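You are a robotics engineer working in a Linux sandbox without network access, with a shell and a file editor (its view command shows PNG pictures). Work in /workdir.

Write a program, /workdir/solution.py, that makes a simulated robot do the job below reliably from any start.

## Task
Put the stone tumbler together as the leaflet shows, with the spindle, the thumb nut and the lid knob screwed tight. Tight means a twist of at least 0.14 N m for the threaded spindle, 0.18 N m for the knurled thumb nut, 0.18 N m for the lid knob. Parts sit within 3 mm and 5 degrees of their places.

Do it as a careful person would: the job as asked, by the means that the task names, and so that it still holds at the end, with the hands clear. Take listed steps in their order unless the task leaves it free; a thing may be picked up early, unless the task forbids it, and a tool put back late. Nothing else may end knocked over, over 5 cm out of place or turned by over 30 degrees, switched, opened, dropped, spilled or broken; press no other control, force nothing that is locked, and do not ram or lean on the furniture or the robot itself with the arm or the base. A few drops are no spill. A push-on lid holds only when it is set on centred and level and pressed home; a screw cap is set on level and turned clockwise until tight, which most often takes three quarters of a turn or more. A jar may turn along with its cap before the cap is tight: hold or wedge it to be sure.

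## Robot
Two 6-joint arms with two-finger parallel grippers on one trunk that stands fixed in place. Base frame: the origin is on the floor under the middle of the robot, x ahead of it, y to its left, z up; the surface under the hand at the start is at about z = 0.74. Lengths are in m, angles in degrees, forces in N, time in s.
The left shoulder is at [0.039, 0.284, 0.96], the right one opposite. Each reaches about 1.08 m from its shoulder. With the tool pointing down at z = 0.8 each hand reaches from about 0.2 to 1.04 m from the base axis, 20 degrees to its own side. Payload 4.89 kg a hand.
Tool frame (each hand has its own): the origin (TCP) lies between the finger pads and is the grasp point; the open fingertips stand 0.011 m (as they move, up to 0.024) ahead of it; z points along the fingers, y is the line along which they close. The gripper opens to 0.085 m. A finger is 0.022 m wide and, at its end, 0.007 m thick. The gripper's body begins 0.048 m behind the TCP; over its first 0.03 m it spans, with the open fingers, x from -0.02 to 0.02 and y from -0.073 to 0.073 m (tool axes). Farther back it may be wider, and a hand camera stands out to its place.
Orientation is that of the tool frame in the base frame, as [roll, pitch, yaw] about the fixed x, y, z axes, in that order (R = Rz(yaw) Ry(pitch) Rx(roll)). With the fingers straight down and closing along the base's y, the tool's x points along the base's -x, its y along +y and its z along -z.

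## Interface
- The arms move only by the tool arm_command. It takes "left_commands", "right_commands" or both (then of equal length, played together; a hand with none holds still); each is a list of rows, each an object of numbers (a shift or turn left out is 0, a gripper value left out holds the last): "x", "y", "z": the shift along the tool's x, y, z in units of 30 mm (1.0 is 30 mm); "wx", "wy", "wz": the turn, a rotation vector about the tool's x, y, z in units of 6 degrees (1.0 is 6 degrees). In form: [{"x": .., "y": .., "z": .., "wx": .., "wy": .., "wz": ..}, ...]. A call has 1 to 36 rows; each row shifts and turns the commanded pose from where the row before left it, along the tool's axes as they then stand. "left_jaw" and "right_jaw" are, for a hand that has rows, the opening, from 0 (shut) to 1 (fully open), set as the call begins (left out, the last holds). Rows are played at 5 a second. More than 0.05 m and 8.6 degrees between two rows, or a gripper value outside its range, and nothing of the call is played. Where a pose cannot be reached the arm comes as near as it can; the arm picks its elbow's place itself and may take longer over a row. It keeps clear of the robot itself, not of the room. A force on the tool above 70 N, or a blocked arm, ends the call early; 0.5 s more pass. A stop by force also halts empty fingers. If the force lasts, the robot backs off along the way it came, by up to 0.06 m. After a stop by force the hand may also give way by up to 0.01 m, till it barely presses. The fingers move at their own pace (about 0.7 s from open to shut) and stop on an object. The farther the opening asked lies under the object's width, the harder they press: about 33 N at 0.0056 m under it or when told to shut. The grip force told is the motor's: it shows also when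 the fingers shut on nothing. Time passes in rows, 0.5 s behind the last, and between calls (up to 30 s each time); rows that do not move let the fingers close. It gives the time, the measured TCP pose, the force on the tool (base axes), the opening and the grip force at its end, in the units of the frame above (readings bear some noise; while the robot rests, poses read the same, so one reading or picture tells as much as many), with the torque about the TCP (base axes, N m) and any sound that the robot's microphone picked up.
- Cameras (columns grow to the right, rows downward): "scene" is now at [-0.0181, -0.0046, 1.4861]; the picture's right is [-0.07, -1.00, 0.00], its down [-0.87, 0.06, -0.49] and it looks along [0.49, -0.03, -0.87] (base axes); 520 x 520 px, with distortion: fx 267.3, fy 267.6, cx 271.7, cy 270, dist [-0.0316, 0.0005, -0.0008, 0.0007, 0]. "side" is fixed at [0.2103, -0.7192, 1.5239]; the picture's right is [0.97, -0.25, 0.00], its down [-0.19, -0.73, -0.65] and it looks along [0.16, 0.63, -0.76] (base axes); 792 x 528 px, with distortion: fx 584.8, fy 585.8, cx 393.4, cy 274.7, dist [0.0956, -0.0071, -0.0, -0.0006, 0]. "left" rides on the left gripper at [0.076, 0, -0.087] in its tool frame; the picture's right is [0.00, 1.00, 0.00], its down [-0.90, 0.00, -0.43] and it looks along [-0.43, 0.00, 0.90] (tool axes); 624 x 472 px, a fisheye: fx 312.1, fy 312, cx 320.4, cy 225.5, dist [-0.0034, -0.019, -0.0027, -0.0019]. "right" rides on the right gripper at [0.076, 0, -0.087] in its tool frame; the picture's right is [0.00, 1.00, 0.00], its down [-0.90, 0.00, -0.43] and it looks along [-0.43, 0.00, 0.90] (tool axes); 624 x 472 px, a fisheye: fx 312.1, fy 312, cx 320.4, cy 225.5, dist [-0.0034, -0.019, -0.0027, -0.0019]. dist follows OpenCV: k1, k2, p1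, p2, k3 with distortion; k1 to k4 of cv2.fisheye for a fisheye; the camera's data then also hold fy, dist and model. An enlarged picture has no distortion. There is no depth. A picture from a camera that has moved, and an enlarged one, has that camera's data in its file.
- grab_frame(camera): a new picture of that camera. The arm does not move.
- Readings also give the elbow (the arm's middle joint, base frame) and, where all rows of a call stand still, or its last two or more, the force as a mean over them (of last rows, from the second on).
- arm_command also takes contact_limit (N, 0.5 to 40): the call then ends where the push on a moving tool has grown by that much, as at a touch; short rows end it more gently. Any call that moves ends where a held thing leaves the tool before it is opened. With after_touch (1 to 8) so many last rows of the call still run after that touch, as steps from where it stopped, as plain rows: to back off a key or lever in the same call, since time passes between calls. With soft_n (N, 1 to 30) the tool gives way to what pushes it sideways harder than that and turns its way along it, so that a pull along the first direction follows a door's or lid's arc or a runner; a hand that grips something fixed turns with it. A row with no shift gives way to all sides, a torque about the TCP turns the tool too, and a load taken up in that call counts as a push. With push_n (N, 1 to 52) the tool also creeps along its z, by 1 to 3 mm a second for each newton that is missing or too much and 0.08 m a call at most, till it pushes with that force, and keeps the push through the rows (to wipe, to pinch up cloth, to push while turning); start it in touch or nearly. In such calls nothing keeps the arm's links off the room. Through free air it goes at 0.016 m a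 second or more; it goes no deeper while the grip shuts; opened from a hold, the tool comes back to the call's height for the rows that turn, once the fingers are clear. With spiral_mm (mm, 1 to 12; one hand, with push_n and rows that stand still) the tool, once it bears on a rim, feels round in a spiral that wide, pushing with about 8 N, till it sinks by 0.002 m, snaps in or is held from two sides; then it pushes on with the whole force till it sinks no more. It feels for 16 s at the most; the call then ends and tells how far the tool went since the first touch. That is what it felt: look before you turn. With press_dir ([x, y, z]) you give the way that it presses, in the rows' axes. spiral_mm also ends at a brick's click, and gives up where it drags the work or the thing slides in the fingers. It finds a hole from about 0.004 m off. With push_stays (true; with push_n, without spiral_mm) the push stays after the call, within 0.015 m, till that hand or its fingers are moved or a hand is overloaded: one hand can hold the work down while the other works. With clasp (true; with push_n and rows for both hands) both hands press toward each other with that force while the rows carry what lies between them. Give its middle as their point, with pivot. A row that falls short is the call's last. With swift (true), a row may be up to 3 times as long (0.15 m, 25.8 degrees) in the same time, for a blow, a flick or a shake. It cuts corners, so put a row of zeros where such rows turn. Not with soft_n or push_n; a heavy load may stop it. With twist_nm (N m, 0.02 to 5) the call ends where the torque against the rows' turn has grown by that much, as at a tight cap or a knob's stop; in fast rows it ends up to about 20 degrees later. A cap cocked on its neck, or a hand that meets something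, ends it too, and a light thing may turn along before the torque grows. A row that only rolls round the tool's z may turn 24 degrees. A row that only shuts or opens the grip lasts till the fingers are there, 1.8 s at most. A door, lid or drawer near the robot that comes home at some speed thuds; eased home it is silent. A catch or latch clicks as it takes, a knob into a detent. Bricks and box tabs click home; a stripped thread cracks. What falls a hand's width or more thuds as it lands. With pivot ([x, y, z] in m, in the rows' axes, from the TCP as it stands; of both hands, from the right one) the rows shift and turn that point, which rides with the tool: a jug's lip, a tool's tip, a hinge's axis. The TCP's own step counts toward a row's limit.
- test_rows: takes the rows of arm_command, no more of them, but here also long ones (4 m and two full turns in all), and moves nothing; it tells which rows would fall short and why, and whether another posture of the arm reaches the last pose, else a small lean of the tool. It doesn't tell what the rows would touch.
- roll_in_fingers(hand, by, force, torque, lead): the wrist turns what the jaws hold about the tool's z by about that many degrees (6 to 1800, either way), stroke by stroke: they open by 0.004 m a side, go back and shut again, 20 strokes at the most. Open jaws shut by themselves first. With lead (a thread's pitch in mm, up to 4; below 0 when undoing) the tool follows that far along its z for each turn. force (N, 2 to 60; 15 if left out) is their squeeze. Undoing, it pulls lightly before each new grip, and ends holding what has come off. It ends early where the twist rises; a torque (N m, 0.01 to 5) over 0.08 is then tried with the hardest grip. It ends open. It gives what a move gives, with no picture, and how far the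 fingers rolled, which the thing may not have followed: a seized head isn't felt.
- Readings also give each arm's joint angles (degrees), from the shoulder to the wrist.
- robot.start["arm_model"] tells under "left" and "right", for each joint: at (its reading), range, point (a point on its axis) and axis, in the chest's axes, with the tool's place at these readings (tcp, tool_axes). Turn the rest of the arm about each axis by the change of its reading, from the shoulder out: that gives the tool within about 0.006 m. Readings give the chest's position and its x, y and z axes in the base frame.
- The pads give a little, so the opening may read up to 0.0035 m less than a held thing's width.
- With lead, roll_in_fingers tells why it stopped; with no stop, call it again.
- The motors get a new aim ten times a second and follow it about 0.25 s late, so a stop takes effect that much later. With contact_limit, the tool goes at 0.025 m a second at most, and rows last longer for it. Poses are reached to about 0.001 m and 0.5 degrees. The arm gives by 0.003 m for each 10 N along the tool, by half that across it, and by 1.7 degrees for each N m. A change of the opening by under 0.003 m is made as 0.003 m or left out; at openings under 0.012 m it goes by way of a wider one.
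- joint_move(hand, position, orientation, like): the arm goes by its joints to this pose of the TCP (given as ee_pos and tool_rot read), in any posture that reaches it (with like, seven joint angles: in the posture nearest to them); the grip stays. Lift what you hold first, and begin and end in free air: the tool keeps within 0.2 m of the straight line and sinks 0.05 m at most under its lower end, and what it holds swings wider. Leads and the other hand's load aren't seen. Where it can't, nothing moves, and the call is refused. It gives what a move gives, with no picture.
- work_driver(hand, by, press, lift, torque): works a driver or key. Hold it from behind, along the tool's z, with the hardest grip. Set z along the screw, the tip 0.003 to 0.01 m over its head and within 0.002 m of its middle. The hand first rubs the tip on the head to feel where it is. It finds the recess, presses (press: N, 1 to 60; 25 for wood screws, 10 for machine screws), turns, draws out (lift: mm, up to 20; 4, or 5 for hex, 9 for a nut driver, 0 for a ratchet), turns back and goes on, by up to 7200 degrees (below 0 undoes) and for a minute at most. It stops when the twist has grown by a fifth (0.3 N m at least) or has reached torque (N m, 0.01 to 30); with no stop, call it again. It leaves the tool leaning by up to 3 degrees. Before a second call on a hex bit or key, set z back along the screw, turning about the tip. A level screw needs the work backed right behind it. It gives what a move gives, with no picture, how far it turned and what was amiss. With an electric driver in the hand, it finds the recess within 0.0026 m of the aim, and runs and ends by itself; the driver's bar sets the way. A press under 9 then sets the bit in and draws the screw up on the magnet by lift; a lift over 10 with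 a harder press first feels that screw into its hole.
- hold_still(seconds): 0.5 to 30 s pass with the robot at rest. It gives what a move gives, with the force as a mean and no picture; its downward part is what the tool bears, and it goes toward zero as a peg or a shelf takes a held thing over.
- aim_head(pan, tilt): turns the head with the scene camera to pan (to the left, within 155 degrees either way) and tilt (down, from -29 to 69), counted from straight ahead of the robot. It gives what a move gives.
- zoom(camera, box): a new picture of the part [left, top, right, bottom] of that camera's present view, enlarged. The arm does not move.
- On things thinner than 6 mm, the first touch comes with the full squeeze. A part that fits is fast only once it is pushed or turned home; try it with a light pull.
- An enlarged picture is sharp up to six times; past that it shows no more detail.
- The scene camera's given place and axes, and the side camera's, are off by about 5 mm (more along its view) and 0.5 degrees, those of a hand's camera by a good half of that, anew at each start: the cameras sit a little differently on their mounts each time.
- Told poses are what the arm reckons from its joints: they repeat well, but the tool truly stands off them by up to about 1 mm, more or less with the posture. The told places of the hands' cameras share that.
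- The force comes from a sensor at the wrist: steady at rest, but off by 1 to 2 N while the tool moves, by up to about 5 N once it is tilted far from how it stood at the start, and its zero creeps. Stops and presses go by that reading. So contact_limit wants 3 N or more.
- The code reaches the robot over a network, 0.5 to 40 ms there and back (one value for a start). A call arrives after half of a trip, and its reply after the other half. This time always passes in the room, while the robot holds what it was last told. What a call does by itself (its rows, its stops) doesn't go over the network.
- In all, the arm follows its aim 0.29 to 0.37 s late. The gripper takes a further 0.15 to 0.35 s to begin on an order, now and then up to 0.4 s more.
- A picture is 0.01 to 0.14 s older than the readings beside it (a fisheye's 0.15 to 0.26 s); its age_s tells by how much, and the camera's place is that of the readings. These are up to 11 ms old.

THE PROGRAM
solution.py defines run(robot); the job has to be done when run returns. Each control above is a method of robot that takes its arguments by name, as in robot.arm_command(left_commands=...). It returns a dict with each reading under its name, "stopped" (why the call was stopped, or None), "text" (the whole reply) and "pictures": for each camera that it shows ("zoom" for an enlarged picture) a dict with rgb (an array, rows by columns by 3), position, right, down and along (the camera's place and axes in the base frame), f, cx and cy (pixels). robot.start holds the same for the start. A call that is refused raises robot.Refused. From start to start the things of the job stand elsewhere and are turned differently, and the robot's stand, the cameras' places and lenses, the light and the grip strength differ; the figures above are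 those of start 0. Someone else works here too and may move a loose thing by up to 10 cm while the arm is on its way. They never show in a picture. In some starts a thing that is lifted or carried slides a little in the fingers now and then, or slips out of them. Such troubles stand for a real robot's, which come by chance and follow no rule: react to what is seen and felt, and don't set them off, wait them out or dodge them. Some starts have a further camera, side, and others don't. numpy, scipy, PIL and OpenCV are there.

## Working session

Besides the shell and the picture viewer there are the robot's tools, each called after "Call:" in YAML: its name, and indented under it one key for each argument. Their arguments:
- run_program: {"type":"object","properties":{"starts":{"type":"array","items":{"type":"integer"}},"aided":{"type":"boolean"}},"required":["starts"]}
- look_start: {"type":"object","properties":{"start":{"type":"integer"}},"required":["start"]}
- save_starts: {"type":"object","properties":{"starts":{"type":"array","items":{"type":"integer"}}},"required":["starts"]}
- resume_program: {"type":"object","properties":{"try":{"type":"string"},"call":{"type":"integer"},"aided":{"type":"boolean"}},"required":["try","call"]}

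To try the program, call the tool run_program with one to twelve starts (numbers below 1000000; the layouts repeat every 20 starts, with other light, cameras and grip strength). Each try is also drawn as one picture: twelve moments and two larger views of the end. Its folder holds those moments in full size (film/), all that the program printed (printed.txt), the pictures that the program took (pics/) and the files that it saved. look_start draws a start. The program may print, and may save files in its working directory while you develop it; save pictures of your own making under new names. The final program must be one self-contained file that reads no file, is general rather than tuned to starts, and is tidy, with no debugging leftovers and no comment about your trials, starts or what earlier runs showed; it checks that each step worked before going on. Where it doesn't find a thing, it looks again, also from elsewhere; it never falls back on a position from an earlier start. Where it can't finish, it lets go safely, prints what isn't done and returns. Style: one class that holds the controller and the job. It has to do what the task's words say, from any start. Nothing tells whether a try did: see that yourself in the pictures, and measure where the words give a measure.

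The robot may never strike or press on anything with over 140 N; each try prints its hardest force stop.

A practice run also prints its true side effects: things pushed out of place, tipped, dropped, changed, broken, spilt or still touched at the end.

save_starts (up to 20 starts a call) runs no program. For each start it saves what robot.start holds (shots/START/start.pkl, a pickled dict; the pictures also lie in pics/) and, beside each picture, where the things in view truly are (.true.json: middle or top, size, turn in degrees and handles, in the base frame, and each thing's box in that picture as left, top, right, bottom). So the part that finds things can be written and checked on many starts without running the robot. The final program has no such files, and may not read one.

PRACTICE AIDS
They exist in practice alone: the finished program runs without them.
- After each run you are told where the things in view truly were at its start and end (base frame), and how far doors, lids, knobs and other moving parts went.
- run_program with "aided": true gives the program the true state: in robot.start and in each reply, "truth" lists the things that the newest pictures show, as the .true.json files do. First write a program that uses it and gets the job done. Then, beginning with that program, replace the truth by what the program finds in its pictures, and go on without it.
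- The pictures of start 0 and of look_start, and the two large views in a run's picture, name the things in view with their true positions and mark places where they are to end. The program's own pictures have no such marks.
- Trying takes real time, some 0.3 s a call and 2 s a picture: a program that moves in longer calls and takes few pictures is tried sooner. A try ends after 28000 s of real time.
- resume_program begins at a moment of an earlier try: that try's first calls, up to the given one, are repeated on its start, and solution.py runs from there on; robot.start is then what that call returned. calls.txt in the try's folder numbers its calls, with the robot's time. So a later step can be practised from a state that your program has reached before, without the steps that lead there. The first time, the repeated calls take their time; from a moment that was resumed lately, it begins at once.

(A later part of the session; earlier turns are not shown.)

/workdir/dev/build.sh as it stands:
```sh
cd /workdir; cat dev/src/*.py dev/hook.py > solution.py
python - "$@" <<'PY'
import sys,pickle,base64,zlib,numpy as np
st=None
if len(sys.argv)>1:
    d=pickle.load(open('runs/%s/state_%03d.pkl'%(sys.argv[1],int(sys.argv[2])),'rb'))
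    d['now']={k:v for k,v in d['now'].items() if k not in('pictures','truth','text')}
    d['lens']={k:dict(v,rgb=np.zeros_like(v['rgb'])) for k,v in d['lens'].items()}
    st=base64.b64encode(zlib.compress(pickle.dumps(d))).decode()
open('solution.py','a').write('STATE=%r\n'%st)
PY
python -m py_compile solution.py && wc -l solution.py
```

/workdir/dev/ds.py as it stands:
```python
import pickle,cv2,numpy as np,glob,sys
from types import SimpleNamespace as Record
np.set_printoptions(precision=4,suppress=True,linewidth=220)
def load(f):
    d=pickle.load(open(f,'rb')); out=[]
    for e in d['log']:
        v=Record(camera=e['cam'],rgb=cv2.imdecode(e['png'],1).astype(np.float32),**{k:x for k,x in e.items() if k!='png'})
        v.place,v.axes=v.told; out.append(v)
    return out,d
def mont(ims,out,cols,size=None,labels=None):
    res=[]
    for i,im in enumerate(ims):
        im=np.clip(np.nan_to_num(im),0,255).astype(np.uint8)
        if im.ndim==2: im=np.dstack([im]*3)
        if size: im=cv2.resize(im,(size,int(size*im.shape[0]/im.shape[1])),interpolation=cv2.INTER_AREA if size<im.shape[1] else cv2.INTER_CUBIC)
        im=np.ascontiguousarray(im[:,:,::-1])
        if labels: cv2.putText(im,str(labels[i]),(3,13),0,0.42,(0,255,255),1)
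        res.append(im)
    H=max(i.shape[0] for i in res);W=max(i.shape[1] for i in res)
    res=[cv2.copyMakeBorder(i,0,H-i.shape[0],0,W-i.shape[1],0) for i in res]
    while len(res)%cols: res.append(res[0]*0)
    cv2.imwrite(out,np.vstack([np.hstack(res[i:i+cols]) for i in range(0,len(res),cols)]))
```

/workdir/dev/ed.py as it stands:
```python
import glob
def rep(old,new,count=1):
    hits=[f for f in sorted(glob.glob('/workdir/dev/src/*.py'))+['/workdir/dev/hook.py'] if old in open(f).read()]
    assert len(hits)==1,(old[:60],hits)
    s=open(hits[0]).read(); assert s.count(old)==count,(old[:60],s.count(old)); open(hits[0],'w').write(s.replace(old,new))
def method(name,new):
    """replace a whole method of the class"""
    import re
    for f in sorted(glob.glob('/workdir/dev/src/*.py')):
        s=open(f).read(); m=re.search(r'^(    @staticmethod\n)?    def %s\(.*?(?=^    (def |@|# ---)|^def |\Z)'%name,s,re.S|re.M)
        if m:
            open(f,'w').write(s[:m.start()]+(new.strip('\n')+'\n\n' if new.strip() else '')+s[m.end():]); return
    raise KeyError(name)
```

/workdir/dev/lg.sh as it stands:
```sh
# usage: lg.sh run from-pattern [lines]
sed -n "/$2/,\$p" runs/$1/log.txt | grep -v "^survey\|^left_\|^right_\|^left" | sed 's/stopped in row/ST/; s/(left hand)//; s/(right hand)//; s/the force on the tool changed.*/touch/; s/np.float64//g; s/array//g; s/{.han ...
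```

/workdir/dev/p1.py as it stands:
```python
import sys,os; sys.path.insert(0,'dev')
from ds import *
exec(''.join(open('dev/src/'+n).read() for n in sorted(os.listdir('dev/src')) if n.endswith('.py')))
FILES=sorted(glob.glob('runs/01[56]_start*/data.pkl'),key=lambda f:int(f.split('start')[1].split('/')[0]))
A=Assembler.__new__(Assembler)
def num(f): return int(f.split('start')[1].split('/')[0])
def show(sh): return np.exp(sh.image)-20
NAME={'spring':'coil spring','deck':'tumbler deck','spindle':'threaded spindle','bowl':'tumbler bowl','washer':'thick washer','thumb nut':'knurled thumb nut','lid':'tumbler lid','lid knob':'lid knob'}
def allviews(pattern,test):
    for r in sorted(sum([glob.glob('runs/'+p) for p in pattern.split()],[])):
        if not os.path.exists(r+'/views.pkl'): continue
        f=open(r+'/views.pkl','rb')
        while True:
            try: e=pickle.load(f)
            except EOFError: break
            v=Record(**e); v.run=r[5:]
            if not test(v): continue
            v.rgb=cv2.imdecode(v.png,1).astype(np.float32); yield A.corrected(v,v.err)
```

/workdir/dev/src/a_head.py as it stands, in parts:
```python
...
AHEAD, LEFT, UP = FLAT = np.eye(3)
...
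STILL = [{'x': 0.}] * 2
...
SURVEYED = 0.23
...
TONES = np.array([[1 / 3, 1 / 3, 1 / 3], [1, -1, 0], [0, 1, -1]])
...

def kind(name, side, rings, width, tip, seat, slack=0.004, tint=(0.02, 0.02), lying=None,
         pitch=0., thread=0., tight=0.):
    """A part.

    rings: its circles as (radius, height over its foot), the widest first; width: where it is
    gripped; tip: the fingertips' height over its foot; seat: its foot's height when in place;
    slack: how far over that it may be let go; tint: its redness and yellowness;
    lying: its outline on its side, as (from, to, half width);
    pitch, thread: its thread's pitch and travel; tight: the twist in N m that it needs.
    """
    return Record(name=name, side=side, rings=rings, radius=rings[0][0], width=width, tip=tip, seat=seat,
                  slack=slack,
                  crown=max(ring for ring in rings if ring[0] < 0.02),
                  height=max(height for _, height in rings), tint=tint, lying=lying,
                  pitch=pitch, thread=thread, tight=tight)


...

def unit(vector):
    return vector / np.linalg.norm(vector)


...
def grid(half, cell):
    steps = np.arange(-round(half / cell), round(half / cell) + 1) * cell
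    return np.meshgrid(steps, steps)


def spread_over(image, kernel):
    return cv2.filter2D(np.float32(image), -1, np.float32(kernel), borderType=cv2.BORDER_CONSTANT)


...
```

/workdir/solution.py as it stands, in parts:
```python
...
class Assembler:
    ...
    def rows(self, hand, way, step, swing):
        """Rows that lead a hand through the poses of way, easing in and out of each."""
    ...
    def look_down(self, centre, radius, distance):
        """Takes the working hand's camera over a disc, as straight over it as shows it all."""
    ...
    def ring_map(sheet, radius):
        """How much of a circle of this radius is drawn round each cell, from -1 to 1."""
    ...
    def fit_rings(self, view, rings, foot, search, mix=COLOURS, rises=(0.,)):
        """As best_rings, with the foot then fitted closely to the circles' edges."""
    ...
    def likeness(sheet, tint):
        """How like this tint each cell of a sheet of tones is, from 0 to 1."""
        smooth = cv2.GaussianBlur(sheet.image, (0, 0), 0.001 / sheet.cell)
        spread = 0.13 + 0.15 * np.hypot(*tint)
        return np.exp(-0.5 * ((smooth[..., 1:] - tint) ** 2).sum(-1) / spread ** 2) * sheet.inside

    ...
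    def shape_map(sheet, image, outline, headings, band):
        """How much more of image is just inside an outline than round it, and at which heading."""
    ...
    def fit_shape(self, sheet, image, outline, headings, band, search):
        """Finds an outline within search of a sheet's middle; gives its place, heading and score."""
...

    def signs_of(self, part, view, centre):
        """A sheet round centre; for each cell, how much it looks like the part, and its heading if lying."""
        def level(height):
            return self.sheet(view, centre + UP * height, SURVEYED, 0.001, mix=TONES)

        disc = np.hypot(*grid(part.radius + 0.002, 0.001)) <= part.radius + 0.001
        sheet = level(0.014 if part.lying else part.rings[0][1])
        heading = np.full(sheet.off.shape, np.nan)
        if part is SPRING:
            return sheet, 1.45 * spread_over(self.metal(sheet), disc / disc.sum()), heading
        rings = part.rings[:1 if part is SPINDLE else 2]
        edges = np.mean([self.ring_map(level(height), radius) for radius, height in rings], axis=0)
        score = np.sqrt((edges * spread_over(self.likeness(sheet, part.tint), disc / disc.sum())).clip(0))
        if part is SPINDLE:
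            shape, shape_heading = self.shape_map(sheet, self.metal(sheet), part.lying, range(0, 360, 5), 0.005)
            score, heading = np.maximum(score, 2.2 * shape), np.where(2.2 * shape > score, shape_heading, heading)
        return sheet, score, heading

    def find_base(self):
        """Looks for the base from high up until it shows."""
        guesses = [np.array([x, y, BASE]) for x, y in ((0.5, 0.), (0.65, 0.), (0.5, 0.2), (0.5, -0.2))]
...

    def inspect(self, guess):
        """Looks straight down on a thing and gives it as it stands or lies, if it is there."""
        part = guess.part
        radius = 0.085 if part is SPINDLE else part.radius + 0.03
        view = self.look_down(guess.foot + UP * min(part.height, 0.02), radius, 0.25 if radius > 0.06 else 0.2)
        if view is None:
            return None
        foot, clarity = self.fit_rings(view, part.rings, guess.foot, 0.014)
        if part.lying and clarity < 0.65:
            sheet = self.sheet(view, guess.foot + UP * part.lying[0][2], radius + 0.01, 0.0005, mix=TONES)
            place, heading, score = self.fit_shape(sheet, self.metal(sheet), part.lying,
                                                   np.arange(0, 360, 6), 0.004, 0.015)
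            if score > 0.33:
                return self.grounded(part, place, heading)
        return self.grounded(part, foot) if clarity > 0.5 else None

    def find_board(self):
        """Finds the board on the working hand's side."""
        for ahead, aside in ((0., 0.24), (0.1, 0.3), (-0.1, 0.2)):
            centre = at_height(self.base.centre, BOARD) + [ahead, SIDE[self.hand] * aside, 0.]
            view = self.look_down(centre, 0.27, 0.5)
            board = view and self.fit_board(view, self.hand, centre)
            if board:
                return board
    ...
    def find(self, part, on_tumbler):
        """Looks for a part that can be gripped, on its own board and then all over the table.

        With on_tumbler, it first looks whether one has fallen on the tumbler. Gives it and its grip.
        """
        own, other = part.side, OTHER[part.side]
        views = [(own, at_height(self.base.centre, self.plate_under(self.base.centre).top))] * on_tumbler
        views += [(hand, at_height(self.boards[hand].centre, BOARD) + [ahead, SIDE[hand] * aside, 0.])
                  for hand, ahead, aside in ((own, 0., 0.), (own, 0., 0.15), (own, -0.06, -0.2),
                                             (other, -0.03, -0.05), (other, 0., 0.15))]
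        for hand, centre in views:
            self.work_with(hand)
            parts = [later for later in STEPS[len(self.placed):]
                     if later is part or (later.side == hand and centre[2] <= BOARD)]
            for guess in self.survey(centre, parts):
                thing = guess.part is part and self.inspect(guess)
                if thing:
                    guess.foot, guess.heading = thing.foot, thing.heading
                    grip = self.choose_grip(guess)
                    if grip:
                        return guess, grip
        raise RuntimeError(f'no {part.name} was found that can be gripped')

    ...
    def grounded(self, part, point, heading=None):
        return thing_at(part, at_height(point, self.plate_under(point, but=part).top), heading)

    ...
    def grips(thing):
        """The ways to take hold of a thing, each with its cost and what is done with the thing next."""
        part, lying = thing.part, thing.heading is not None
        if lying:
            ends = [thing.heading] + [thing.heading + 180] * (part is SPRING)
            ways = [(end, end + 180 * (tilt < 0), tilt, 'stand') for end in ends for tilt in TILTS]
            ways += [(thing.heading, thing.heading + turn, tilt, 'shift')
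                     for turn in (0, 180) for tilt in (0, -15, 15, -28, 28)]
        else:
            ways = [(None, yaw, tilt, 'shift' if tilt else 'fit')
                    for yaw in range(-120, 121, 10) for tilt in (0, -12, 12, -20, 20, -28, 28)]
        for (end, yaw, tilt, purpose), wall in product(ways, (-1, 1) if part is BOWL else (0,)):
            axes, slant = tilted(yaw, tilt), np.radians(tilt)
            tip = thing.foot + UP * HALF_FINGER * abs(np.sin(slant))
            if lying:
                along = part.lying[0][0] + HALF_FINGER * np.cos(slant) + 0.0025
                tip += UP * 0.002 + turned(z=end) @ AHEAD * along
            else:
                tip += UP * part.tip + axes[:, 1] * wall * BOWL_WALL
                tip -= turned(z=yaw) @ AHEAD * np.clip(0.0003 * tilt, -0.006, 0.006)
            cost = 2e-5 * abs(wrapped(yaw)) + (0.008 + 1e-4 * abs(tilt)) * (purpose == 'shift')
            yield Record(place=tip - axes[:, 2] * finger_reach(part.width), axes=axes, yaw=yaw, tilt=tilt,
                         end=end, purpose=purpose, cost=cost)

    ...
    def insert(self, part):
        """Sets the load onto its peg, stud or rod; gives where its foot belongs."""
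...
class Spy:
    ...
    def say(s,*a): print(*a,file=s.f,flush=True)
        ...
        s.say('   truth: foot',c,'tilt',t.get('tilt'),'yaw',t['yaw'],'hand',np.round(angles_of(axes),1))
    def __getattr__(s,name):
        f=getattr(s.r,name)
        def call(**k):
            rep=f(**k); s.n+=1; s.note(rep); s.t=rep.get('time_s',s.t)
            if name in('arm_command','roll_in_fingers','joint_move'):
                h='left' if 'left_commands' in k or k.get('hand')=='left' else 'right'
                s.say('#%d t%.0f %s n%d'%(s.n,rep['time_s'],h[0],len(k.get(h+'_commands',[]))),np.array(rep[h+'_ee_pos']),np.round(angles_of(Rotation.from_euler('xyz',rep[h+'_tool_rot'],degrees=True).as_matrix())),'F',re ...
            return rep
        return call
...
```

View /workdir/my/v.png

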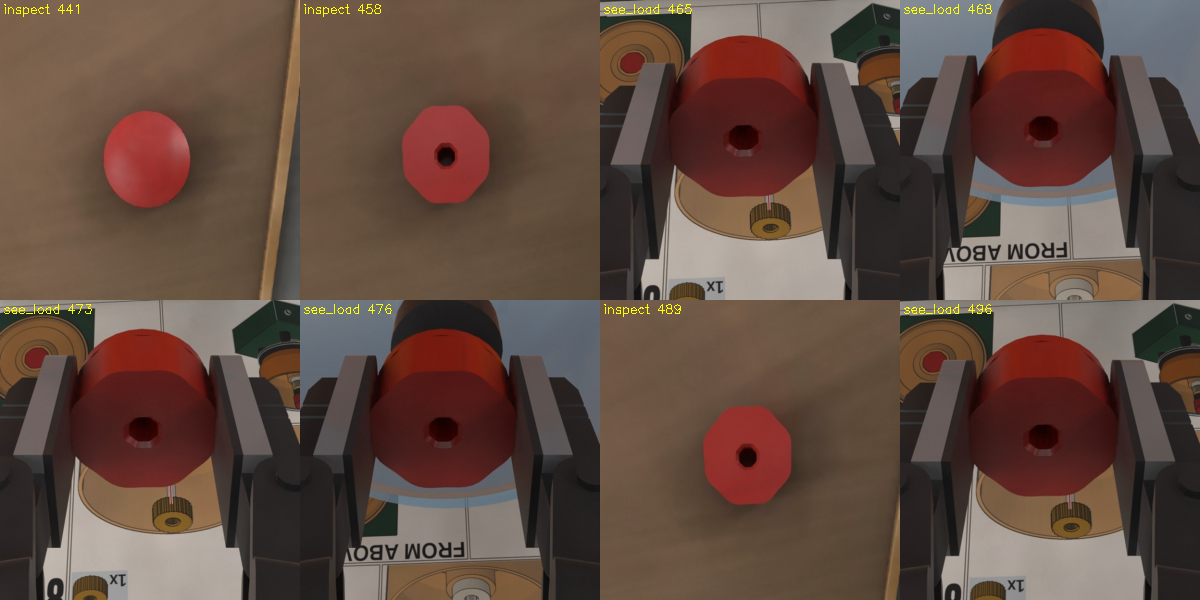

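```bash
cd /workdir; cat > dev/drops.py <<'E'
import glob,re,sys,numpy as np
for r in sorted(sum([glob.glob('/workdir/runs/'+p+'*') for p in sys.argv[1:]],[])):
    try: L=open(r+'/log.txt').read().split('\n')
    except: continue
    for i,l in enumerate(L):
        m=re.match(r'TROUBLE the (.*) left the fingers',l)
        if m:
            prev=[x for x in L[max(0,i-30):i] if x.startswith('#')]
            f=lambda x:re.search(r't(\d+) \w n(\d+) \[(.*?)\]',x).groups()
            row=re.search(r'row (\d+)',prev[-1])
            nxt=next((x for x in L[i:] if x.startswith('inspect '+m[1])),'')
            t=re.search(r'truth (.*)',nxt)
            print(r[14:],m[1],'from',np.round(np.array(f(prev[-2])[2].split(),float),2),'at',np.round(np.array(f(prev[-1])[2].split(),float),2),'row',row and row[1],'/',f(prev[-1])[1],'->',t and t[1])
E
python dev/drops.py 018 019 020 021 022 023
```

```text
018_start3 spindle from [ 0.56 -0.04  0.9 ] at [ 0.56 -0.04  0.9 ] row None / 2 -> ([0.563, -0.041, 0.896], 0)
020_start0 spindle from [0.33 0.24 0.78] at [0.33 0.23 0.92] row 8 / 20 -> ([0.39, 0.202, 0.758], 99)
020_start3 thumb nut from [ 0.61 -0.35  0.78] at [ 0.61 -0.35  0.98] row 10 / 22 -> ([0.607, -0.353, 0.755], 0)
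020_start6 spindle from [0.44 0.24 0.78] at [0.4  0.24 0.92] row 20 / 34 -> ([0.355, 0.128, 0.757], 101)
021_start12 spring from [0.38 0.18 0.79] at [0.39 0.17 0.89] row 5 / 21 -> ([0.385, 0.176, 0.765], 0)
021_start12 spring from [0.39 0.18 0.79] at [0.39 0.18 0.89] row 4 / 21 -> ([0.387, 0.178, 0.765], 0)
021_start12 spindle from [0.44 0.2  0.78] at [0.43 0.2  0.9 ] row 5 / 20 -> ([0.435, 0.197, 0.79], 0)
021_start14 spring from [0.25 0.3  0.77] at [0.32 0.24 0.8 ] row 29 / 29 -> ([0.4, 0.384, 0.765], 0)
021_start15 spindle from [0.46 0.24 0.78] at [0.52 0.08 0.92] row 13 / 20 -> ([0.493, 0.157, 0.79], 0)
021_start15 washer from [ 0.42 -0.35  0.77] at [ 0.47 -0.24  0.98] row 14 / 24 -> ([0.427, -0.303, 0.753], 0)
021_start6 spindle from [0.45 0.24 0.77] at [0.45 0.24 0.89] row 5 / 14 -> ([0.42, 0.237, 0.758], 99)
021_start6 spindle from [0.45 0.23 0.77] at [0.45 0.24 0.91] row 7 / 15 -> ([0.343, 0.195, 0.758], 99)
022_start18 bowl from [ 0.45 -0.25  0.82] at [ 0.45 -0.25  0.95] row 5 / 21 -> ([0.45, -0.183, 0.783], 0)
022_start8 spring from [0.4  0.18 0.79] at [0.48 0.1  0.89] row 10 / 22 -> ([0.43, 0.183, 0.758], 90)
023_start8 spring from [0.35 0.13 0.78] at [ 0.57 -0.02  0.89] row 15 / 23 -> ([0.523, 0.07, 0.76], 96)
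023_start8 lid knob from [ 0.59 -0.26  0.78] at [ 0.59 -0.26  0.95] row 7 / 18 -> ([0.595, -0.293, 0.759], 180)
```

```bash
cd /workdir; cat > /tmp/t14.py <<'E'
exec(open('dev/p1.py').read())
last=None
for v in allviews('023_start43', lambda v: v.done<6):
    t=v.truth.get('deck board')
    if t and t[0]['centre']!=last: last=t[0]['centre']; print(v.n,v.tag,v.done,last,t[0]['yaw'])
E
python /tmp/t14.py; grep -n "^inspect\|^grip\|^release" runs/023_start43/log.txt | head -14 | sed 's/array//g; s/np.float64//g'; awk '/^#/{ match($0,/F \[[^]]*\]/); s=substr($0,RSTART+3,RLENGTH-4); split(s,a,","); f=sqrt(a[1]^2+a[2]^2+a[3]^2); if (f>7) print FILENAME, substr($0,1,150)}' runs/023*/log.txt | sed 's/runs.023_//; s/.log.txt//' | grep -v spiral | head -30
```

```text
4 find_base 0 [0.612, 0.176, 0.746] -91.0
150 survey 5 [0.618, 0.176, 0.746] -91.0
22:inspect spring (([0.5436, 0.3025, 0.74  ]), None) truth ([0.543, 0.302, 0.756], 0)
23:grip fit yaw 0 tilt 0 room 0.0032
40:inspect spring (([0.5643, 0.1153, 0.749 ]), None) truth ([0.564, 0.115, 0.765], 0)
41:grip fit yaw 0 tilt 0 room 0.0231
58:inspect spring (([0.5767, 0.1972, 0.749 ]), None) truth ([0.576, 0.197, 0.765], 0)
59:grip fit yaw 0 tilt 0 room 0.0392
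76:inspect spring (([0.4998, 0.2663, 0.749 ]), None) truth ([0.499, 0.266, 0.765], 0)
77:grip fit yaw 60 tilt 0 room 0.0103
94:inspect deck (([0.6941, 0.2304, 0.749 ]), None) truth ([0.694, 0.231, 0.771], 0)
95:grip fit yaw 0 tilt 0 room 0.0205
122:inspect spindle (([0.4834, 0.1746, 0.749 ]), (86.4)) truth ([0.484, 0.207, 0.758], 99)
123:grip stand yaw 86 tilt 55 room 0.0015
127:release [0.5229 0.1924 0.7763] [90. 40. -0.] room 0.0121
135:inspect spindle (([0.5232, 0.2062, 0.749 ]), None) truth ([0.523, 0.207, 0.79], 0)
start42 #300 t669 r n3 [ 0.47   -0.1321  0.9103] [ 1.  1. -0.] F [3.4, -0.9, 8.9] Mz -0.16 w 0.0053 {'contact_limit': 5}  
start43 #248 t533 r n3 [ 0.562  -0.1059  0.9116] [-0.  0. -0.] F [3.0, -1.7, 11.6] Mz -0.2 w 0.0043 {'contact_limit': 5}  
start8 #429 t984 r n3 [ 0.5853 -0.0719  0.9327] [-0. -0. -0.] F [0.5, -4.0, 11.5] Mz -0.14 w 0.0292 {'contact_limit': 5}  
```

```bash
cd /workdir; sed -n 122,142p runs/023_start43/log.txt | cut -c1-170 | sed 's/array//g; s/np.float64//g'; grep -n "^#14[0-9]\|^#15[0-9]" runs/023_start43/log.txt | cut -c1-120 | head -3; sh dev/lg.sh 023_start43 "=== install bowl" 22 | tail -n 12; sh dev/lg.sh 023_start8 "=== install lid call" 30 | tail -n 16
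```

```text
inspect spindle (([0.4834, 0.1746, 0.749 ]), (86.4)) truth ([0.484, 0.207, 0.758], 99)
grip stand yaw 86 tilt 55 room 0.0015
#140 t245 l n28 [0.4852 0.1935 0.8092] [ 86. -55.   3.] F [-2.6, -1.8, -1.7] Mz 0.23 w 0.0428   
#141 t248 l n13 [0.4851 0.1937 0.7739] [ 86. -55.   3.] F [-1.8, -1.5, 0.2] Mz 0.18 w 0.0428 {'contact_limit': 5}  
#142 t249 l n2 [0.4848 0.1941 0.7748] [ 86. -55.   3.] F [-2.5, -2.5, 3.5] Mz 0.24 w 0.0256   
release [0.5229 0.1924 0.7763] [90. 40. -0.] room 0.0121
#144 t257 l n34 [0.5221 0.1931 0.8013] [90. 40. -0.] F [-0.2, 1.1, -0.3] Mz 0.01 w 0.0256   
#145 t260 l n13 [0.5232 0.1926 0.7771] [90. 40. -0.] F [0.3, 1.4, -0.6] Mz 0.04 w 0.0256 {'contact_limit': 4} stopped in row 9 (left hand): the force on the tool changed 
#146 t261 l n2 [0.5231 0.1926 0.7774] [90. 40. -0.] F [0.6, 1.2, 0.5] Mz 0.07 w 0.0428   
#147 t264 l n11 [0.5226 0.1925 0.8624] [90. 40. -0.] F [0.1, 1.3, 0.1] Mz 0.0 w 0.0428   
#149 t270 l n26 [0.5821 0.1719 1.1117] [0. 0. 0.] F [0.0, -0.7, -0.1] Mz 0.0 w 0.0852   
survey [('spindle', [0.524, 0.206])]
#152 t274 l n9 [0.5888 0.205  0.9315] [ 0. -0. -0.] F [-0.3, -0.4, 0.0] Mz 0.0 w 0.0852   
inspect spindle (([0.5232, 0.2062, 0.749 ]), None) truth ([0.523, 0.207, 0.79], 0)
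grip fit yaw 0 tilt 0 room 0.0474
#155 t276 l n7 [0.5237 0.2064 0.8767] [ 0.  0. -0.] F [0.1, 0.0, -0.1] Mz 0.01 w 0.0424   
#156 t282 l n30 [0.5236 0.2063 0.7846] [ 0.  0. -0.] F [-0.2, -0.1, 0.7] Mz 0.0 w 0.0424 {'contact_limit': 5}  
#157 t285 l n2 [0.5235 0.2063 0.7847] [ 0.  0. -0.] F [-0.4, -0.1, 0.8] Mz 0.0 w 0.0256   
#158 t289 l n19 [ 0.6389 -0.0424  0.9217] [ 0. -0. -0.] F [-0.5, -0.3, -0.6] Mz -0.01 w 0.0256   
sight spindle [ 0.5639 -0.041   0.822 ] 0.85
sight spindle [ 0.5639 -0.0409  0.822 ] 0.95
124:#140 t245 l n28 [0.4852 0.1935 0.8092] [ 86. -55.   3.] F [-2.6, -1.8, -1.7] Mz 0.23 w 0.0428   
125:#141 t248 l n13 [0.4851 0.1937 0.7739] [ 86. -55.   3.] F [-1.8, -1.5, 0.2] Mz 0.18 w 0.0428 {'contact_limit': 5}  
126:#142 t249 l n2 [0.4848 0.1941 0.7748] [ 86. -55.   3.] F [-2.5, -2.5, 3.5] Mz 0.24 w 0.0256   
sight bowl [ 0.5632 -0.0399 0.853 ] 0.83
sight bowl [ 0.5635 -0.0398 0.853 ] 0.88
load bowl expected [0.0002 0.0637 0.074 ] seen [0.0001 0.0652 0.077 ] 0.72
 truth: foot [0.0013 0.0639 0.0762] tilt 2 yaw 98.0 hand [ 0.3 -0.1 -0. ]
#244 t506 r n7 [ 0.5631 -0.1038 1.0213] [ 0. -0. -0.] F [-0.3, 0.4, 0.0] Mz -0.01 w 0.0043 
#245 t512 r n36 [ 0.5642 -0.1042 0.938 ] [ 0. 0. -0.] F [-0.5, 0.7, -0.5] Mz -0.03 w 0.0043 {'cl': 5} ST 25 : touch
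load bowl expected [0.0002 0.0637 0.077 ] seen [0.0009 0.0645 0.076 ] 0.67
 truth: foot [0.001 0.0641 0.0767] tilt 1 yaw 98.0 hand [ 0.2 0.2 -0.1]
short by 0.0242
#247 t531 r n2 [ 0.5621 -0.1059 0.9116] [ 0. 1. -0.] F [2.9, -2.4, 7.9] Mz -0.29 w 0.0043 {'push_n': 8, 'spiral_mm': 3} 
#248 t533 r n3 [ 0.562 -0.1059 0.9116] [-0. 0. -0.] F [3.0, -1.7, 11.6] Mz -0.2 w 0.0043 {'cl': 5} 
short by -0.0018
#426 t964 r n15 [ 0.5867 -0.0738 0.9604] [0. 0. 0.] F [0.3, -0.3, -0.2] Mz -0.01 w 0.0299 {'cl': 5} ST 7 : touch
load lid expected [ 0.0002 -0. 0.0282] seen [-0.0006 -0. 0.0292] 0.66
 truth: foot [-0.0003 -0.0003 0.0284] tilt 0 yaw 86.0 hand [0. 0.3 0. ]
short by 0.0262
#428 t983 r n2 [ 0.5853 -0.0721 0.9327] [-0. -0. -0.] F [-0.9, -2.8, 7.4] Mz -0.04 w 0.0292 {'push_n': 8, 'spiral_mm': 3} 
#429 t984 r n3 [ 0.5853 -0.0719 0.9327] [-0. -0. -0.] F [0.5, -4.0, 11.5] Mz -0.14 w 0.0292 {'cl': 5} 
short by -0.0015
#430 t986 r n2 [ 0.5853 -0.0721 0.9327] [-0. -0. -0.] F [0.3, -0.4, 0.5] Mz 0.0 w 0.0462 
#431 t988 r n5 [ 0.5848 -0.0714 0.9534] [0. 0. 0.] F [0.4, -0.1, 0.2] Mz -0.02 w 0.0462 
#432 t990 r n3 [ 0.5852 -0.0713 0.9583] [-0. -0. -0.] F [-0.2, 0.5, 0.0] Mz -0.03 w 0.0462 
#434 t992 r n8 [ 0.6561 -0.0732 1.0677] [ 0. 0. -0.] F [-0.2, 0.3, 0.1] Mz -0.01 w 0.0853 
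shows lid [-0.9 1.7416 -0.1711] 0.94 0.68
=== install lid knob call 435 t 991.9
#437 t996 r n14 [ 0.4908 -0.321 1.1149] [-0. -0. 0.] F [0.4, -0.2, -0.1] Mz 0.0 w 0.0853 
#440 t1000 r n15 [ 0.6662 -0.2538 0.8811] [-0. -0. 0.] F [0.0, -0.4, 1.0] Mz 0.0 w 0.0853 
inspect lid knob (([ 0.5899, -0.2554, 0.749 ]), None) truth ([0.59, -0.255, 0.759], 0)
```

```bash
cd /workdir; cp -r dev/src /tmp/src_023; python - <<'E'
import sys,re; sys.path.insert(0,'dev')
from ed import *
s=open('dev/src/a_head.py').read()
a=s.index('def kind('); b=s.index('def unit(')
s=s[:a]+'''def kind(name, side, rings, width, tip, seat, slack=0.004, tint=(0.02, 0.02), lying=(), ends=(0,),
         pitch=0., thread=0., tight=0.):
    """A part.

    side: the hand on whose board it comes; rings: its circles as (radius, height over its foot),
    the widest first; width, tip: its width where it is gripped, and the fingertips' height there;
    seat: its foot's height when in place; slack: how far over that it may be let go;
    tint: its redness and yellowness; lying: its outline on its side, as (from, to, half width);
    ends: the ways from its heading in which it may be stood up;
    pitch, thread: its thread's pitch and travel; tight: the twist in N m that it needs.
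    """
    return Record(name=name, side=side, rings=rings, width=width, tip=tip, seat=seat, slack=slack, tint=tint,
                  lying=lying, ends=ends, pitch=pitch, thread=thread, tight=tight, radius=rings[0][0],
                  height=max(height for _, height in rings), crown=max(ring for ring in rings if ring[0] < 0.02))


SPRING = kind('spring', 'left', [(0.0087, 0.032), (0.006, 0.032)], 0.0185, 0.014, 0.800, slack=0.0077,
              lying=[(-0.016, 0.016, 0.0095)], ends=(0, 180))
DECK = kind('deck', 'left', [(0.066, 0.0145), (0.015, 0.029), (0.003, 0.042)], 0.030, 0.0185, 0.822)
SPINDLE = kind('spindle', 'left', [(0.0132, 0.0167), (0.0021, 0.0818)], 0.0265, 0.0115, 0.853, slack=0.0097,
               lying=[(-0.009, 0.009, 0.0135), (0.009, 0.073, 0.0037)], pitch=0.00125, thread=0.0075, tight=0.14)
BOWL = kind('bowl', 'right', [(0.0682, 0.0685), (0.0645, 0.0685), (0.0195, 0.0455)], 0.005, 0.049, 0.837,
            tint=(0.57, 0.85))
WASHER = kind('washer', 'right', [(0.015, 0.009), (0.0045, 0.009)], 0.030, 0.002, 0.8828,
              lying=[(-0.0045, 0.0045, 0.015)], ends=(0, 180))
NUT = kind('thumb nut', 'right', [(0.0137, 0.012)], 0.027, 0.003, 0.892, slack=0.02, tint=(0.23, 0.83),
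           lying=[(-0.006, 0.006, 0.0137)], ends=(0, 180), pitch=0.00125, thread=0.007, tight=0.18)
LID = kind('lid', 'right', [(0.069, 0.003), (0.015, 0.016)], 0.030, 0.005, 0.906)
KNOB = kind('lid knob', 'right', [(0.0155, 0.0178)], 0.031, 0.005, 0.922, slack=0.01, tint=(0.87, 0.05),
            lying=[(-0.0105, 0.0075, 0.0155), (0.0075, 0.0105, 0.009)], pitch=0.001, thread=0.003, tight=0.18)
# A knob with its hole up takes two quarter turns; for the first it counts as a lying thing.
UPTURNED_KNOB = kind(KNOB.name, KNOB.side, KNOB.rings, KNOB.width, KNOB.tip, KNOB.seat,
                     lying=[(-0.0155, 0.0155, 0.0105)], ends=range(0, 360, 30))
STEPS = [SPRING] * 4 + [DECK, SPINDLE, BOWL, WASHER, NUT, LID, KNOB]
PLAINEST_FIRST = [BOWL, DECK, LID, SPINDLE, KNOB, NUT, WASHER, SPRING]


'''+s[b:]
open('dev/src/a_head.py','w').write(s)
method('metal','''
    def stuff(self, sheet, part):
        """Where a sheet of tones shows a part's stuff: its tint, and for steel the glints of coils and threads."""
        if part not in (SPRING, SPINDLE):
            return self.likeness(sheet, part.tint)
        brightness = np.ascontiguousarray(sheet.image[..., 0])
        brush = cv2.getStructuringElement(cv2.MORPH_ELLIPSE, (int(0.005 / sheet.cell) | 1,) * 2)
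        span = (cv2.morphologyEx(brightness, cv2.MORPH_CLOSE, brush)
                - cv2.morphologyEx(brightness, cv2.MORPH_OPEN, brush))
        return np.clip((span - 0.04) / 0.25, 0, 1) * self.likeness(sheet, part.tint)
''')
method('signs_of','''
    def signs_of(self, part, view, centre):
        """A sheet round centre; for each cell, how much it looks like the part, and its heading if lying."""
        def level(height):
            return self.sheet(view, centre + UP * height, SURVEYED, 0.001, mix=TONES)

        disc = np.hypot(*grid(part.radius + 0.002, 0.001)) <= part.radius + 0.001
        sheet = level(0.014 if part is SPRING else part.rings[0][1])
        heading = np.full(sheet.off.shape, np.nan)
        if part is SPRING:
            return sheet, 1.45 * spread_over(self.stuff(sheet, part), disc / disc.sum()), heading
        rings = part.rings[:1 if part is SPINDLE else 2]
        edges = np.mean([self.ring_map(level(height), radius) for radius, height in rings], axis=0)
        score = np.sqrt((edges * spread_over(self.likeness(sheet, part.tint), disc / disc.sum())).clip(0))
        if part.lying:
            shape, lying = self.shape_map(sheet, self.stuff(sheet, part), part.lying, range(0, 360, 5), 0.005)
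            shape *= 2.2 if part is SPINDLE else 1.
            score, heading = np.maximum(score, shape), np.where(shape > score, lying, heading)
        return sheet, score, heading
''')
method('inspect','''
    def inspect(self, guess):
        """Looks straight down on a thing and gives it as it stands or lies, if it is there."""
        part = guess.part
        radius = 0.085 if part is SPINDLE else part.radius + 0.03
        view = self.look_down(guess.foot + UP * min(part.height, 0.02), radius, 0.25 if radius > 0.06 else 0.2)
        if view is None:
            return None
        foot, clarity = self.fit_rings(view, part.rings, guess.foot, 0.014)
        self.robot.say('standing', round(clarity, 2))
        if part.lying and clarity < 0.65:
            sheet = self.sheet(view, guess.foot + UP * part.lying[0][2], radius + 0.01, 0.0005, mix=TONES)
            place, heading, score = self.fit_shape(sheet, self.stuff(sheet, part), part.lying,
                                                   np.arange(0, 360, 6), 0.004, 0.015)
            self.robot.say('lying', round(score, 2))
            if score > 0.33:
                return self.grounded(part, place, heading)
        if part is KNOB and clarity > 0.5:
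            top = self.sheet(view, foot + UP * part.height, 0.01, 0.0005, mix=TONES)
            if np.median(top.image[top.off < 0.002, 0]) < np.median(top.image[..., 0]) - 0.2:
                return self.grounded(UPTURNED_KNOB, foot, 0.)
        return self.grounded(part, foot) if clarity > 0.5 else None
''')
rep("guess.foot, guess.heading = thing.foot, thing.heading","guess.part, guess.foot, guess.heading = thing.part, thing.foot, thing.heading")
rep("""            ends = [thing.heading] + [thing.heading + 180] * (part is SPRING)
""","""            ends = [thing.heading + turn for turn in part.ends]
""")
# dev: drop injector
rep("            rep=f(**k); s.n+=1;","""            if name=='arm_command' and INJECT: rep=s.inject(f,k)
            else: rep=f(**k)
            s.n+=1;""")
rep("    def __getattr__(s,name):","""    def inject(s,f,k):
        A=s.A; ld=A.load; h=A.hand; rows=k.get('%s_commands'%h,[])
        if not hasattr(s.__class__,'rng'): s.__class__.rng=np.random.default_rng(int(abs(s.start['pictures']['left']['rgb'][::50,::50].sum()))); s.__class__.did=set()
        if ld and len(rows)>12 and len(k)==1 and not hasattr(ld,'seen'):
            ld.seen=1; key=(len(A.placed))
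            if key not in s.did and ld.part.name in INJECT:
                s.did.add(key); p,lo,hi=INJECT[ld.part.name]
                if s.rng.random()<p:
                    n=int(s.rng.uniform(lo,hi)*(len(rows)-3)); s.say('INJECT',ld.part.name,'row',n,'of',len(rows))
                    f(**{h+'_commands':rows[:n]}); f(**{h+'_commands':rows[n:n+3],h+'_jaw':(ld.part.width+0.008)/0.085}); s.n+=2
                    return f(**{h+'_commands':STILL*2,h+'_jaw':0.})
        return f(**k)
    def __getattr__(s,name):""")
s=open('dev/build.sh').read()
s=s.replace("open('solution.py','a').write('STATE=%r\\n'%st)","import os; open('solution.py','a').write('STATE=%r\\nINJECT=%s\\n'%(st,os.environ.get('INJECT','None')))")
open('dev/build.sh','w').write(s)
E
grep -n "metal" dev/src/*.py; grep -n "=== install lid knob" runs/023_start8/log.txt | head -3; sh dev/build.sh 023_start8 446; tail -c 100 solution.py
```

```text
425:=== install lid knob call 435 t 991.9
436:=== install lid knob call 446 t 1011.2
479:=== install lid knob call 483 t 1097.3
1139 solution.py
nhrlPm/2awqlvRl2Tcwf+x6r409gcXbl3aEyS/cejhH7mkq/Cb+afc9cIrA6NrylW1tIU/quqyH/gXlkSqVg=='
INJECT=None
```

Call:
resume_program:
  try: "023_start8"
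  call: 446
  aided: true

```text
start 8: the program ran to its end; ended at 2022 s after 419 calls; force stops 0; side effects: none; picture: runs/024_start8/film.png
truly, at the start (base frame, m): tumbler base middle [0.586, -0.074, 0.775], turned -95.0 degrees; coil spring middle [0.478, 0.168, 0.765], turned -119.0 degrees; coil spring middle [0.5, 0.119, 0.765], turned 4.0 degrees; coil spring middle [0.396, 0.184, 0.765], turned 125.0 degrees; coil spring middle [0.356, 0.132, 0.756], turned -107.0 degrees; tumbler deck middle [0.601, 0.246, 0.771], turned 102.0 degrees; tumbler bowl middle [0.444, -0.28, 0.783], turned 88.0 degrees; thick washer middle [0.404, -0.401, 0.753], turned 88.0 degrees; tumbler lid middle [0.593, -0.366, 0.757], turned 88.0 degrees; threaded spindle middle [0.457, 0.257, 0.758], turned 65.0 degrees; knurled thumb nut middle [0.468, -0.403, 0.755], turned 88.0 degrees; lid knob middle [0.59, -0.255, 0.759], turned 151.0 degrees; bowl board middle [0.519, -0.323, 0.746], turned -92.0 degrees; deck board middle [0.52, 0.171, 0.746], turned -90.0 degrees
truly, at the end (base frame, m): tumbler base middle [0.586, -0.074, 0.775], turned -95.0 degrees; coil spring middle [0.552, -0.032, 0.816], turned -111.0 degrees; coil spring middle [0.628, -0.04, 0.816], turned 10.0 degrees; coil spring middle [0.544, -0.108, 0.816], turned 126.0 degrees; coil spring middle [0.62, -0.115, 0.816], turned -141.0 degrees; tumbler deck middle [0.586, -0.074, 0.844], turned 83.0 degrees; tumbler bowl middle [0.586, -0.074, 0.871], turned 86.0 degrees; thick washer middle [0.586, -0.074, 0.887], turned 87.0 degrees; tumbler lid middle [0.585, -0.074, 0.914], turned 77.0 degrees; threaded spindle middle [0.586, -0.074, 0.894], turned 65.0 degrees;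 knurled thumb nut middle [0.586, -0.074, 0.898], turned 134.0 degrees; lid knob middle [0.586, -0.074, 0.932], turned -154.0 degrees; bowl board middle [0.519, -0.323, 0.746], turned -92.0 degrees; deck board middle [0.52, 0.171, 0.746], turned -90.0 degrees
Trouble: the lid knob would not stand within reach.
Trouble: the lid knob would not stand within reach.
Trouble: the lid knob left the fingers.
Trouble: the fingers did not close on the lid knob.
The tumbler is put together.
placed 11 t 2021.8
```

```bash
cd /workdir; grep "^inspect\|^grip\|^lying\|^standing\|TROUBLE\|touch\|force on" runs/024_start8/log.txt | sed 's/array//g; s/np.float64//g; s/{.*//; s/  */ /g' | grep -v "^#" | paste -sd' ' | sed 's/standing/\nst/g; s/inspect lid knob//g' | cut -c1-200 | head -30; cat > /tmp/t13.py <<'E'
exec(open('dev/p1.py').read())
V=[];L=[]
for v in allviews('024_start8', lambda v: v.done==10 and v.tag in('inspect',)):
    h,w=v.rgb.shape[:2]; V.append(v.rgb[h//5:4*h//5,w//5:4*w//5]);L.append('%s %d'%(v.tag,v.n))
mont(V[:12],'my/v.png',6,200,L[:12])
E
python /tmp/t13.py
```

```text
st 0.76  (([ 0.5946, -0.2929, 0.749 ]), 0.0) truth ([0.595, -0.293, 0.759], 180) grip stand yaw 330 tilt -40 room 0.0202 
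st 0.4 lying 0.67  (([ 0.5509, -0.3228, 0.749 ]), (330.0)) truth ([0.55, -0.322, 0.764], 87) grip stand yaw 510 tilt -40 room 0.0103 
st 0.76  (([ 0.5785, -0.3252, 0.749 ]), 0.0) truth ([0.578, -0.325, 0.759], 180) grip stand yaw 330 tilt -40 room 0.0393 
st 0.41 lying 0.67  (([ 0.5499, -0.3253, 0.749 ]), (330.0)) truth ([0.549, -0.324, 0.764], 87) grip stand yaw 510 tilt -40 room 0.0128 
st 0.75  (([ 0.5783, -0.3243, 0.749 ]), 0.0) truth ([0.578, -0.324, 0.759], 180) grip stand yaw 330 tilt -40 room 0.0384 
st 0.41 lying 0.67  (([ 0.5499, -0.3258, 0.749 ]), (330.0)) truth ([0.549, -0.325, 0.764], 87) grip stand yaw 510 tilt -40 room 0.0132 
st 0.74  (([ 0.5784, -0.3257, 0.749 ]), 0.0) truth ([0.579, -0.325, 0.759], 180) grip stand yaw 330 tilt -40 room 0.0397 
st 0.41 lying 0.67  (([ 0.5514, -0.3243, 0.749 ]), (331.2)) truth ([0.55, -0.324, 0.764], 87) grip stand yaw 511 tilt -40 room 0.0102 TROUBLE the lid knob would not stand within reach 
st 0.77  (([ 0.578 , -0.3249, 0.749 ]), 0.0) truth ([0.578, -0.325, 0.759], 180) grip stand yaw 330 tilt -40 room 0.0390 
st 0.41 lying 0.67  (([ 0.5509, -0.3253, 0.749 ]), (330.0)) truth ([0.55, -0.325, 0.764], 87) grip stand yaw 510 tilt -40 room 0.0123 
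st 0.77  (([ 0.5779, -0.3254, 0.749 ]), 0.0) truth ([0.578, -0.325, 0.759], 180) grip stand yaw 330 tilt -40 room 0.0395 
st 0.42 lying 0.67  (([ 0.5499, -0.3253, 0.749 ]), (331.2)) truth ([0.549, -0.325, 0.764], 87) grip stand yaw 511 tilt -40 room 0.0102 
st 0.76  (([ 0.578 , -0.3244, 0.749 ]), 0.0) truth ([0.578, -0.324, 0.759], 180) grip stand yaw 330 tilt -40 room 0.0385 
st 0.4 lying 0.67  (([ 0.5499, -0.3248, 0.749 ]), (330.0)) truth ([0.549, -0.324, 0.764], 87) grip stand yaw 510 tilt -40 room 0.0124 
st 0.76  (([ 0.5781, -0.3256, 0.749 ]), 0.0) truth ([0.578, -0.326, 0.759], 180) grip stand yaw 330 tilt -40 room 0.0396 
st 0.41 lying 0.67  (([ 0.5509, -0.3253, 0.749 ]), (330.0)) truth ([0.55, -0.324, 0.764], 87) grip stand yaw 510 tilt -40 room 0.0123 TROUBLE the lid knob would not stand within reach 
st 0.75  (([ 0.5784, -0.3249, 0.749 ]), 0.0) truth ([0.579, -0.325, 0.759], 180) grip stand yaw 330 tilt -40 room 0.0389 
st 0.43 lying 0.67  (([ 0.5504, -0.3243, 0.749 ]), (331.2)) truth ([0.549, -0.324, 0.764], 87) grip stand yaw 511 tilt -40 room 0.0102 TROUBLE the lid knob left the fingers 
st 0.76  (([ 0.4947, -0.2335, 0.749 ]), 0.0) truth ([0.495, -0.233, 0.759], 180) grip stand yaw 420 tilt -40 room 0.0144 TROUBLE the fingers did not close on the lid knob 
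st 0.77  (([ 0.4063, -0.223 , 0.749 ]), 0.0) truth ([0.406, -0.223, 0.759], 180) grip stand yaw 300 tilt 55 room 0.0092 
st 0.38 lying 0.65  (([ 0.4334, -0.2573, 0.749 ]), (300.0)) truth ([0.434, -0.257, 0.764], 87) grip stand yaw 300 tilt 55 room 0.0336 
st 0.94  (([ 0.4595, -0.2912, 0.749 ]), None) truth ([0.459, -0.291, 0.759], 0) grip fit yaw 0 tilt 0 room 0.0476
```

View /workdir/my/v.png

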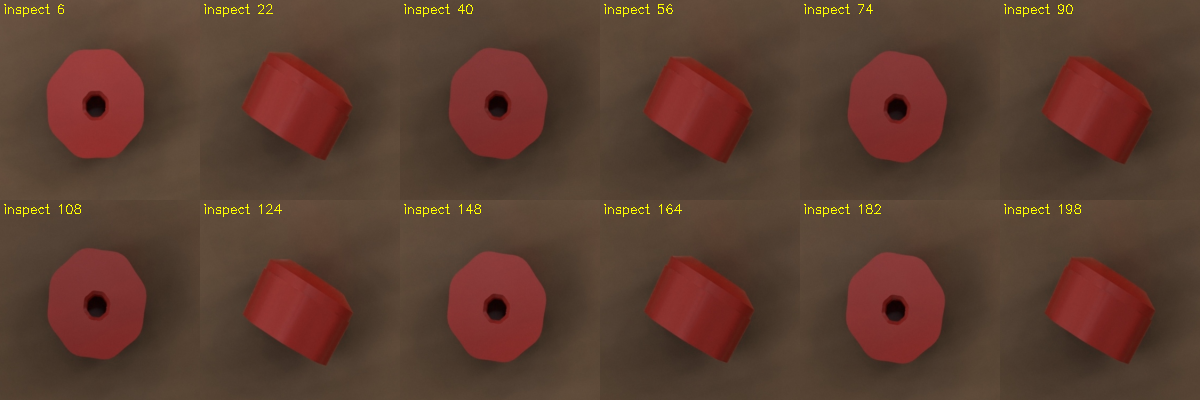

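```bash
cd /workdir; sh dev/lg.sh 024_start8 "=== install lid knob" 32 130 | tail -n 26; cat > /tmp/t13.py <<'E'
exec(open('dev/p1.py').read())
V=[];L=[]
for v in allviews('024_start8', lambda v: v.done==10 and v.tag in('inspect',)):
    t=v.truth['lid knob'][0]
    if t['tilt']==87 and (v.n<30 or v.n>300):
        print(v.n,t)
        sh=A.sheet(v,np.array(t['centre']),0.025,0.0001); V.append(show(sh)[::-1]*1.5); L.append(str(v.n))
mont([np.clip(x,0,255) for x in V],'my/v.png',3,400,L)
E
python /tmp/t13.py
```

```text
#8 t1025 r n24 [ 0.5862 -0.2876 0.8076] [-30. -20. -35.] F [2.8, 0.0, 0.8] Mz -0.11 w 0.0469 
#9 t1028 r n12 [ 0.5857 -0.2879 0.7759] [-30. -20. -35.] F [2.6, -0.5, 0.7] Mz -0.07 w 0.0469 {'cl': 5} 
#10 t1030 r n2 [ 0.5857 -0.2879 0.7759] [-30. -20. -35.] F [2.4, -0.7, 0.8] Mz -0.04 w 0.0313 
release [ 0.5625 -0.3321 0.7747] [-30. 25. 43.] room 0.0148
#12 t1039 r n36 [ 0.5621 -0.3311 0.8006] [-30. 25. 44.] F [-1.1, 0.2, 1.9] Mz -0.03 w 0.0309 
#13 t1040 r n1 [ 0.5621 -0.3311 0.8008] [-30. 25. 44.] F [-1.1, 0.2, 2.1] Mz -0.03 w 0.0309 
#14 t1042 r n13 [ 0.5623 -0.3319 0.7746] [-30. 25. 44.] F [-0.7, 0.7, 3.0] Mz 0.01 w 0.0309 {'cl': 4} ST 10 : touch
#15 t1044 r n2 [ 0.5623 -0.3319 0.7746] [-30. 25. 44.] F [-0.8, 0.4, 2.4] Mz 0.0 w 0.0469 
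#16 t1045 r n5 [ 0.5623 -0.3318 0.8023] [-30. 25. 44.] F [-0.7, 0.8, 1.6] Mz 0.03 w 0.0469 
#18 t1050 r n22 [ 0.4904 -0.3197 1.1138] [ 0. -0. -0.] F [1.1, 0.0, -0.5] Mz -0.01 w 0.0847 
#21 t1055 r n14 [ 0.6285 -0.3218 0.8823] [ 0. -0. -0.] F [0.1, -0.9, 0.9] Mz 0.01 w 0.0847 
standing 0.4
lying 0.67
inspect lid knob (([ 0.5509, -0.3228, 0.749 ]), (330.0)) truth ([0.55, -0.322, 0.764], 87)
grip stand yaw 510 tilt -40 room 0.0103
#24 t1064 r n36 [ 0.5648 -0.3308 0.9801] [148. 20. 34.] F [-0.7, 0.3, 1.3] Mz -0.02 w 0.0469 
#25 t1067 r n11 [ 0.5641 -0.3307 0.8178] [150. 20. 34.] F [-0.5, 0.2, 2.6] Mz 0.01 w 0.0469 
#26 t1070 r n15 [ 0.5641 -0.3307 0.7758] [150. 20. 34.] F [-0.3, 0.4, 2.3] Mz 0.02 w 0.0469 {'cl': 5} 
#27 t1073 r n2 [ 0.5641 -0.3307 0.7759] [150. 20. 34.] F [-0.8, 0.4, 2.5] Mz 0.01 w 0.0309 
release [ 0.5685 -0.3191 0.7749] [150. -25. -43.] room 0.0359
#29 t1081 r n36 [ 0.569 -0.3194 0.8004] [150. -25. -44.] F [3.3, -0.2, 0.2] Mz -0.13 w 0.0309 
#30 t1082 r n1 [ 0.5689 -0.3194 0.8005] [150. -25. -44.] F [3.3, 0.1, 0.2] Mz -0.15 w 0.0309 
#31 t1085 r n13 [ 0.5686 -0.3193 0.7758] [150. -25. -44.] F [3.9, -0.1, 0.7] Mz -0.18 w 0.0309 {'cl': 4} ST 9 : touch
#32 t1086 r n2 [ 0.5685 -0.3193 0.776 ] [150. -25. -44.] F [3.6, -0.4, 0.8] Mz -0.14 w 0.0476 
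#33 t1088 r n5 [ 0.5691 -0.3193 0.804 ] [150. -25. -44.] F [3.5, 0.0, -0.2] Mz -0.18 w 0.0476 
#35 t1096 r n36 [ 0.4971 -0.3216 1.1063] [ 9. -2. -2.] F [0.9, 0.1, -0.1] Mz -0.01 w 0.0853 
22 {'name': 'lid knob', 'centre': [0.55, -0.322, 0.764], 'size': [0.032, 0.032, 0.021], 'yaw': -119.0, 'tilt': 87, 'foot_top_z': [0.743, 0.786]}
348 {'name': 'lid knob', 'centre': [0.434, -0.257, 0.764], 'size': [0.032, 0.032, 0.021], 'yaw': -149.0, 'tilt': 87, 'foot_top_z': [0.743, 0.786]}
```

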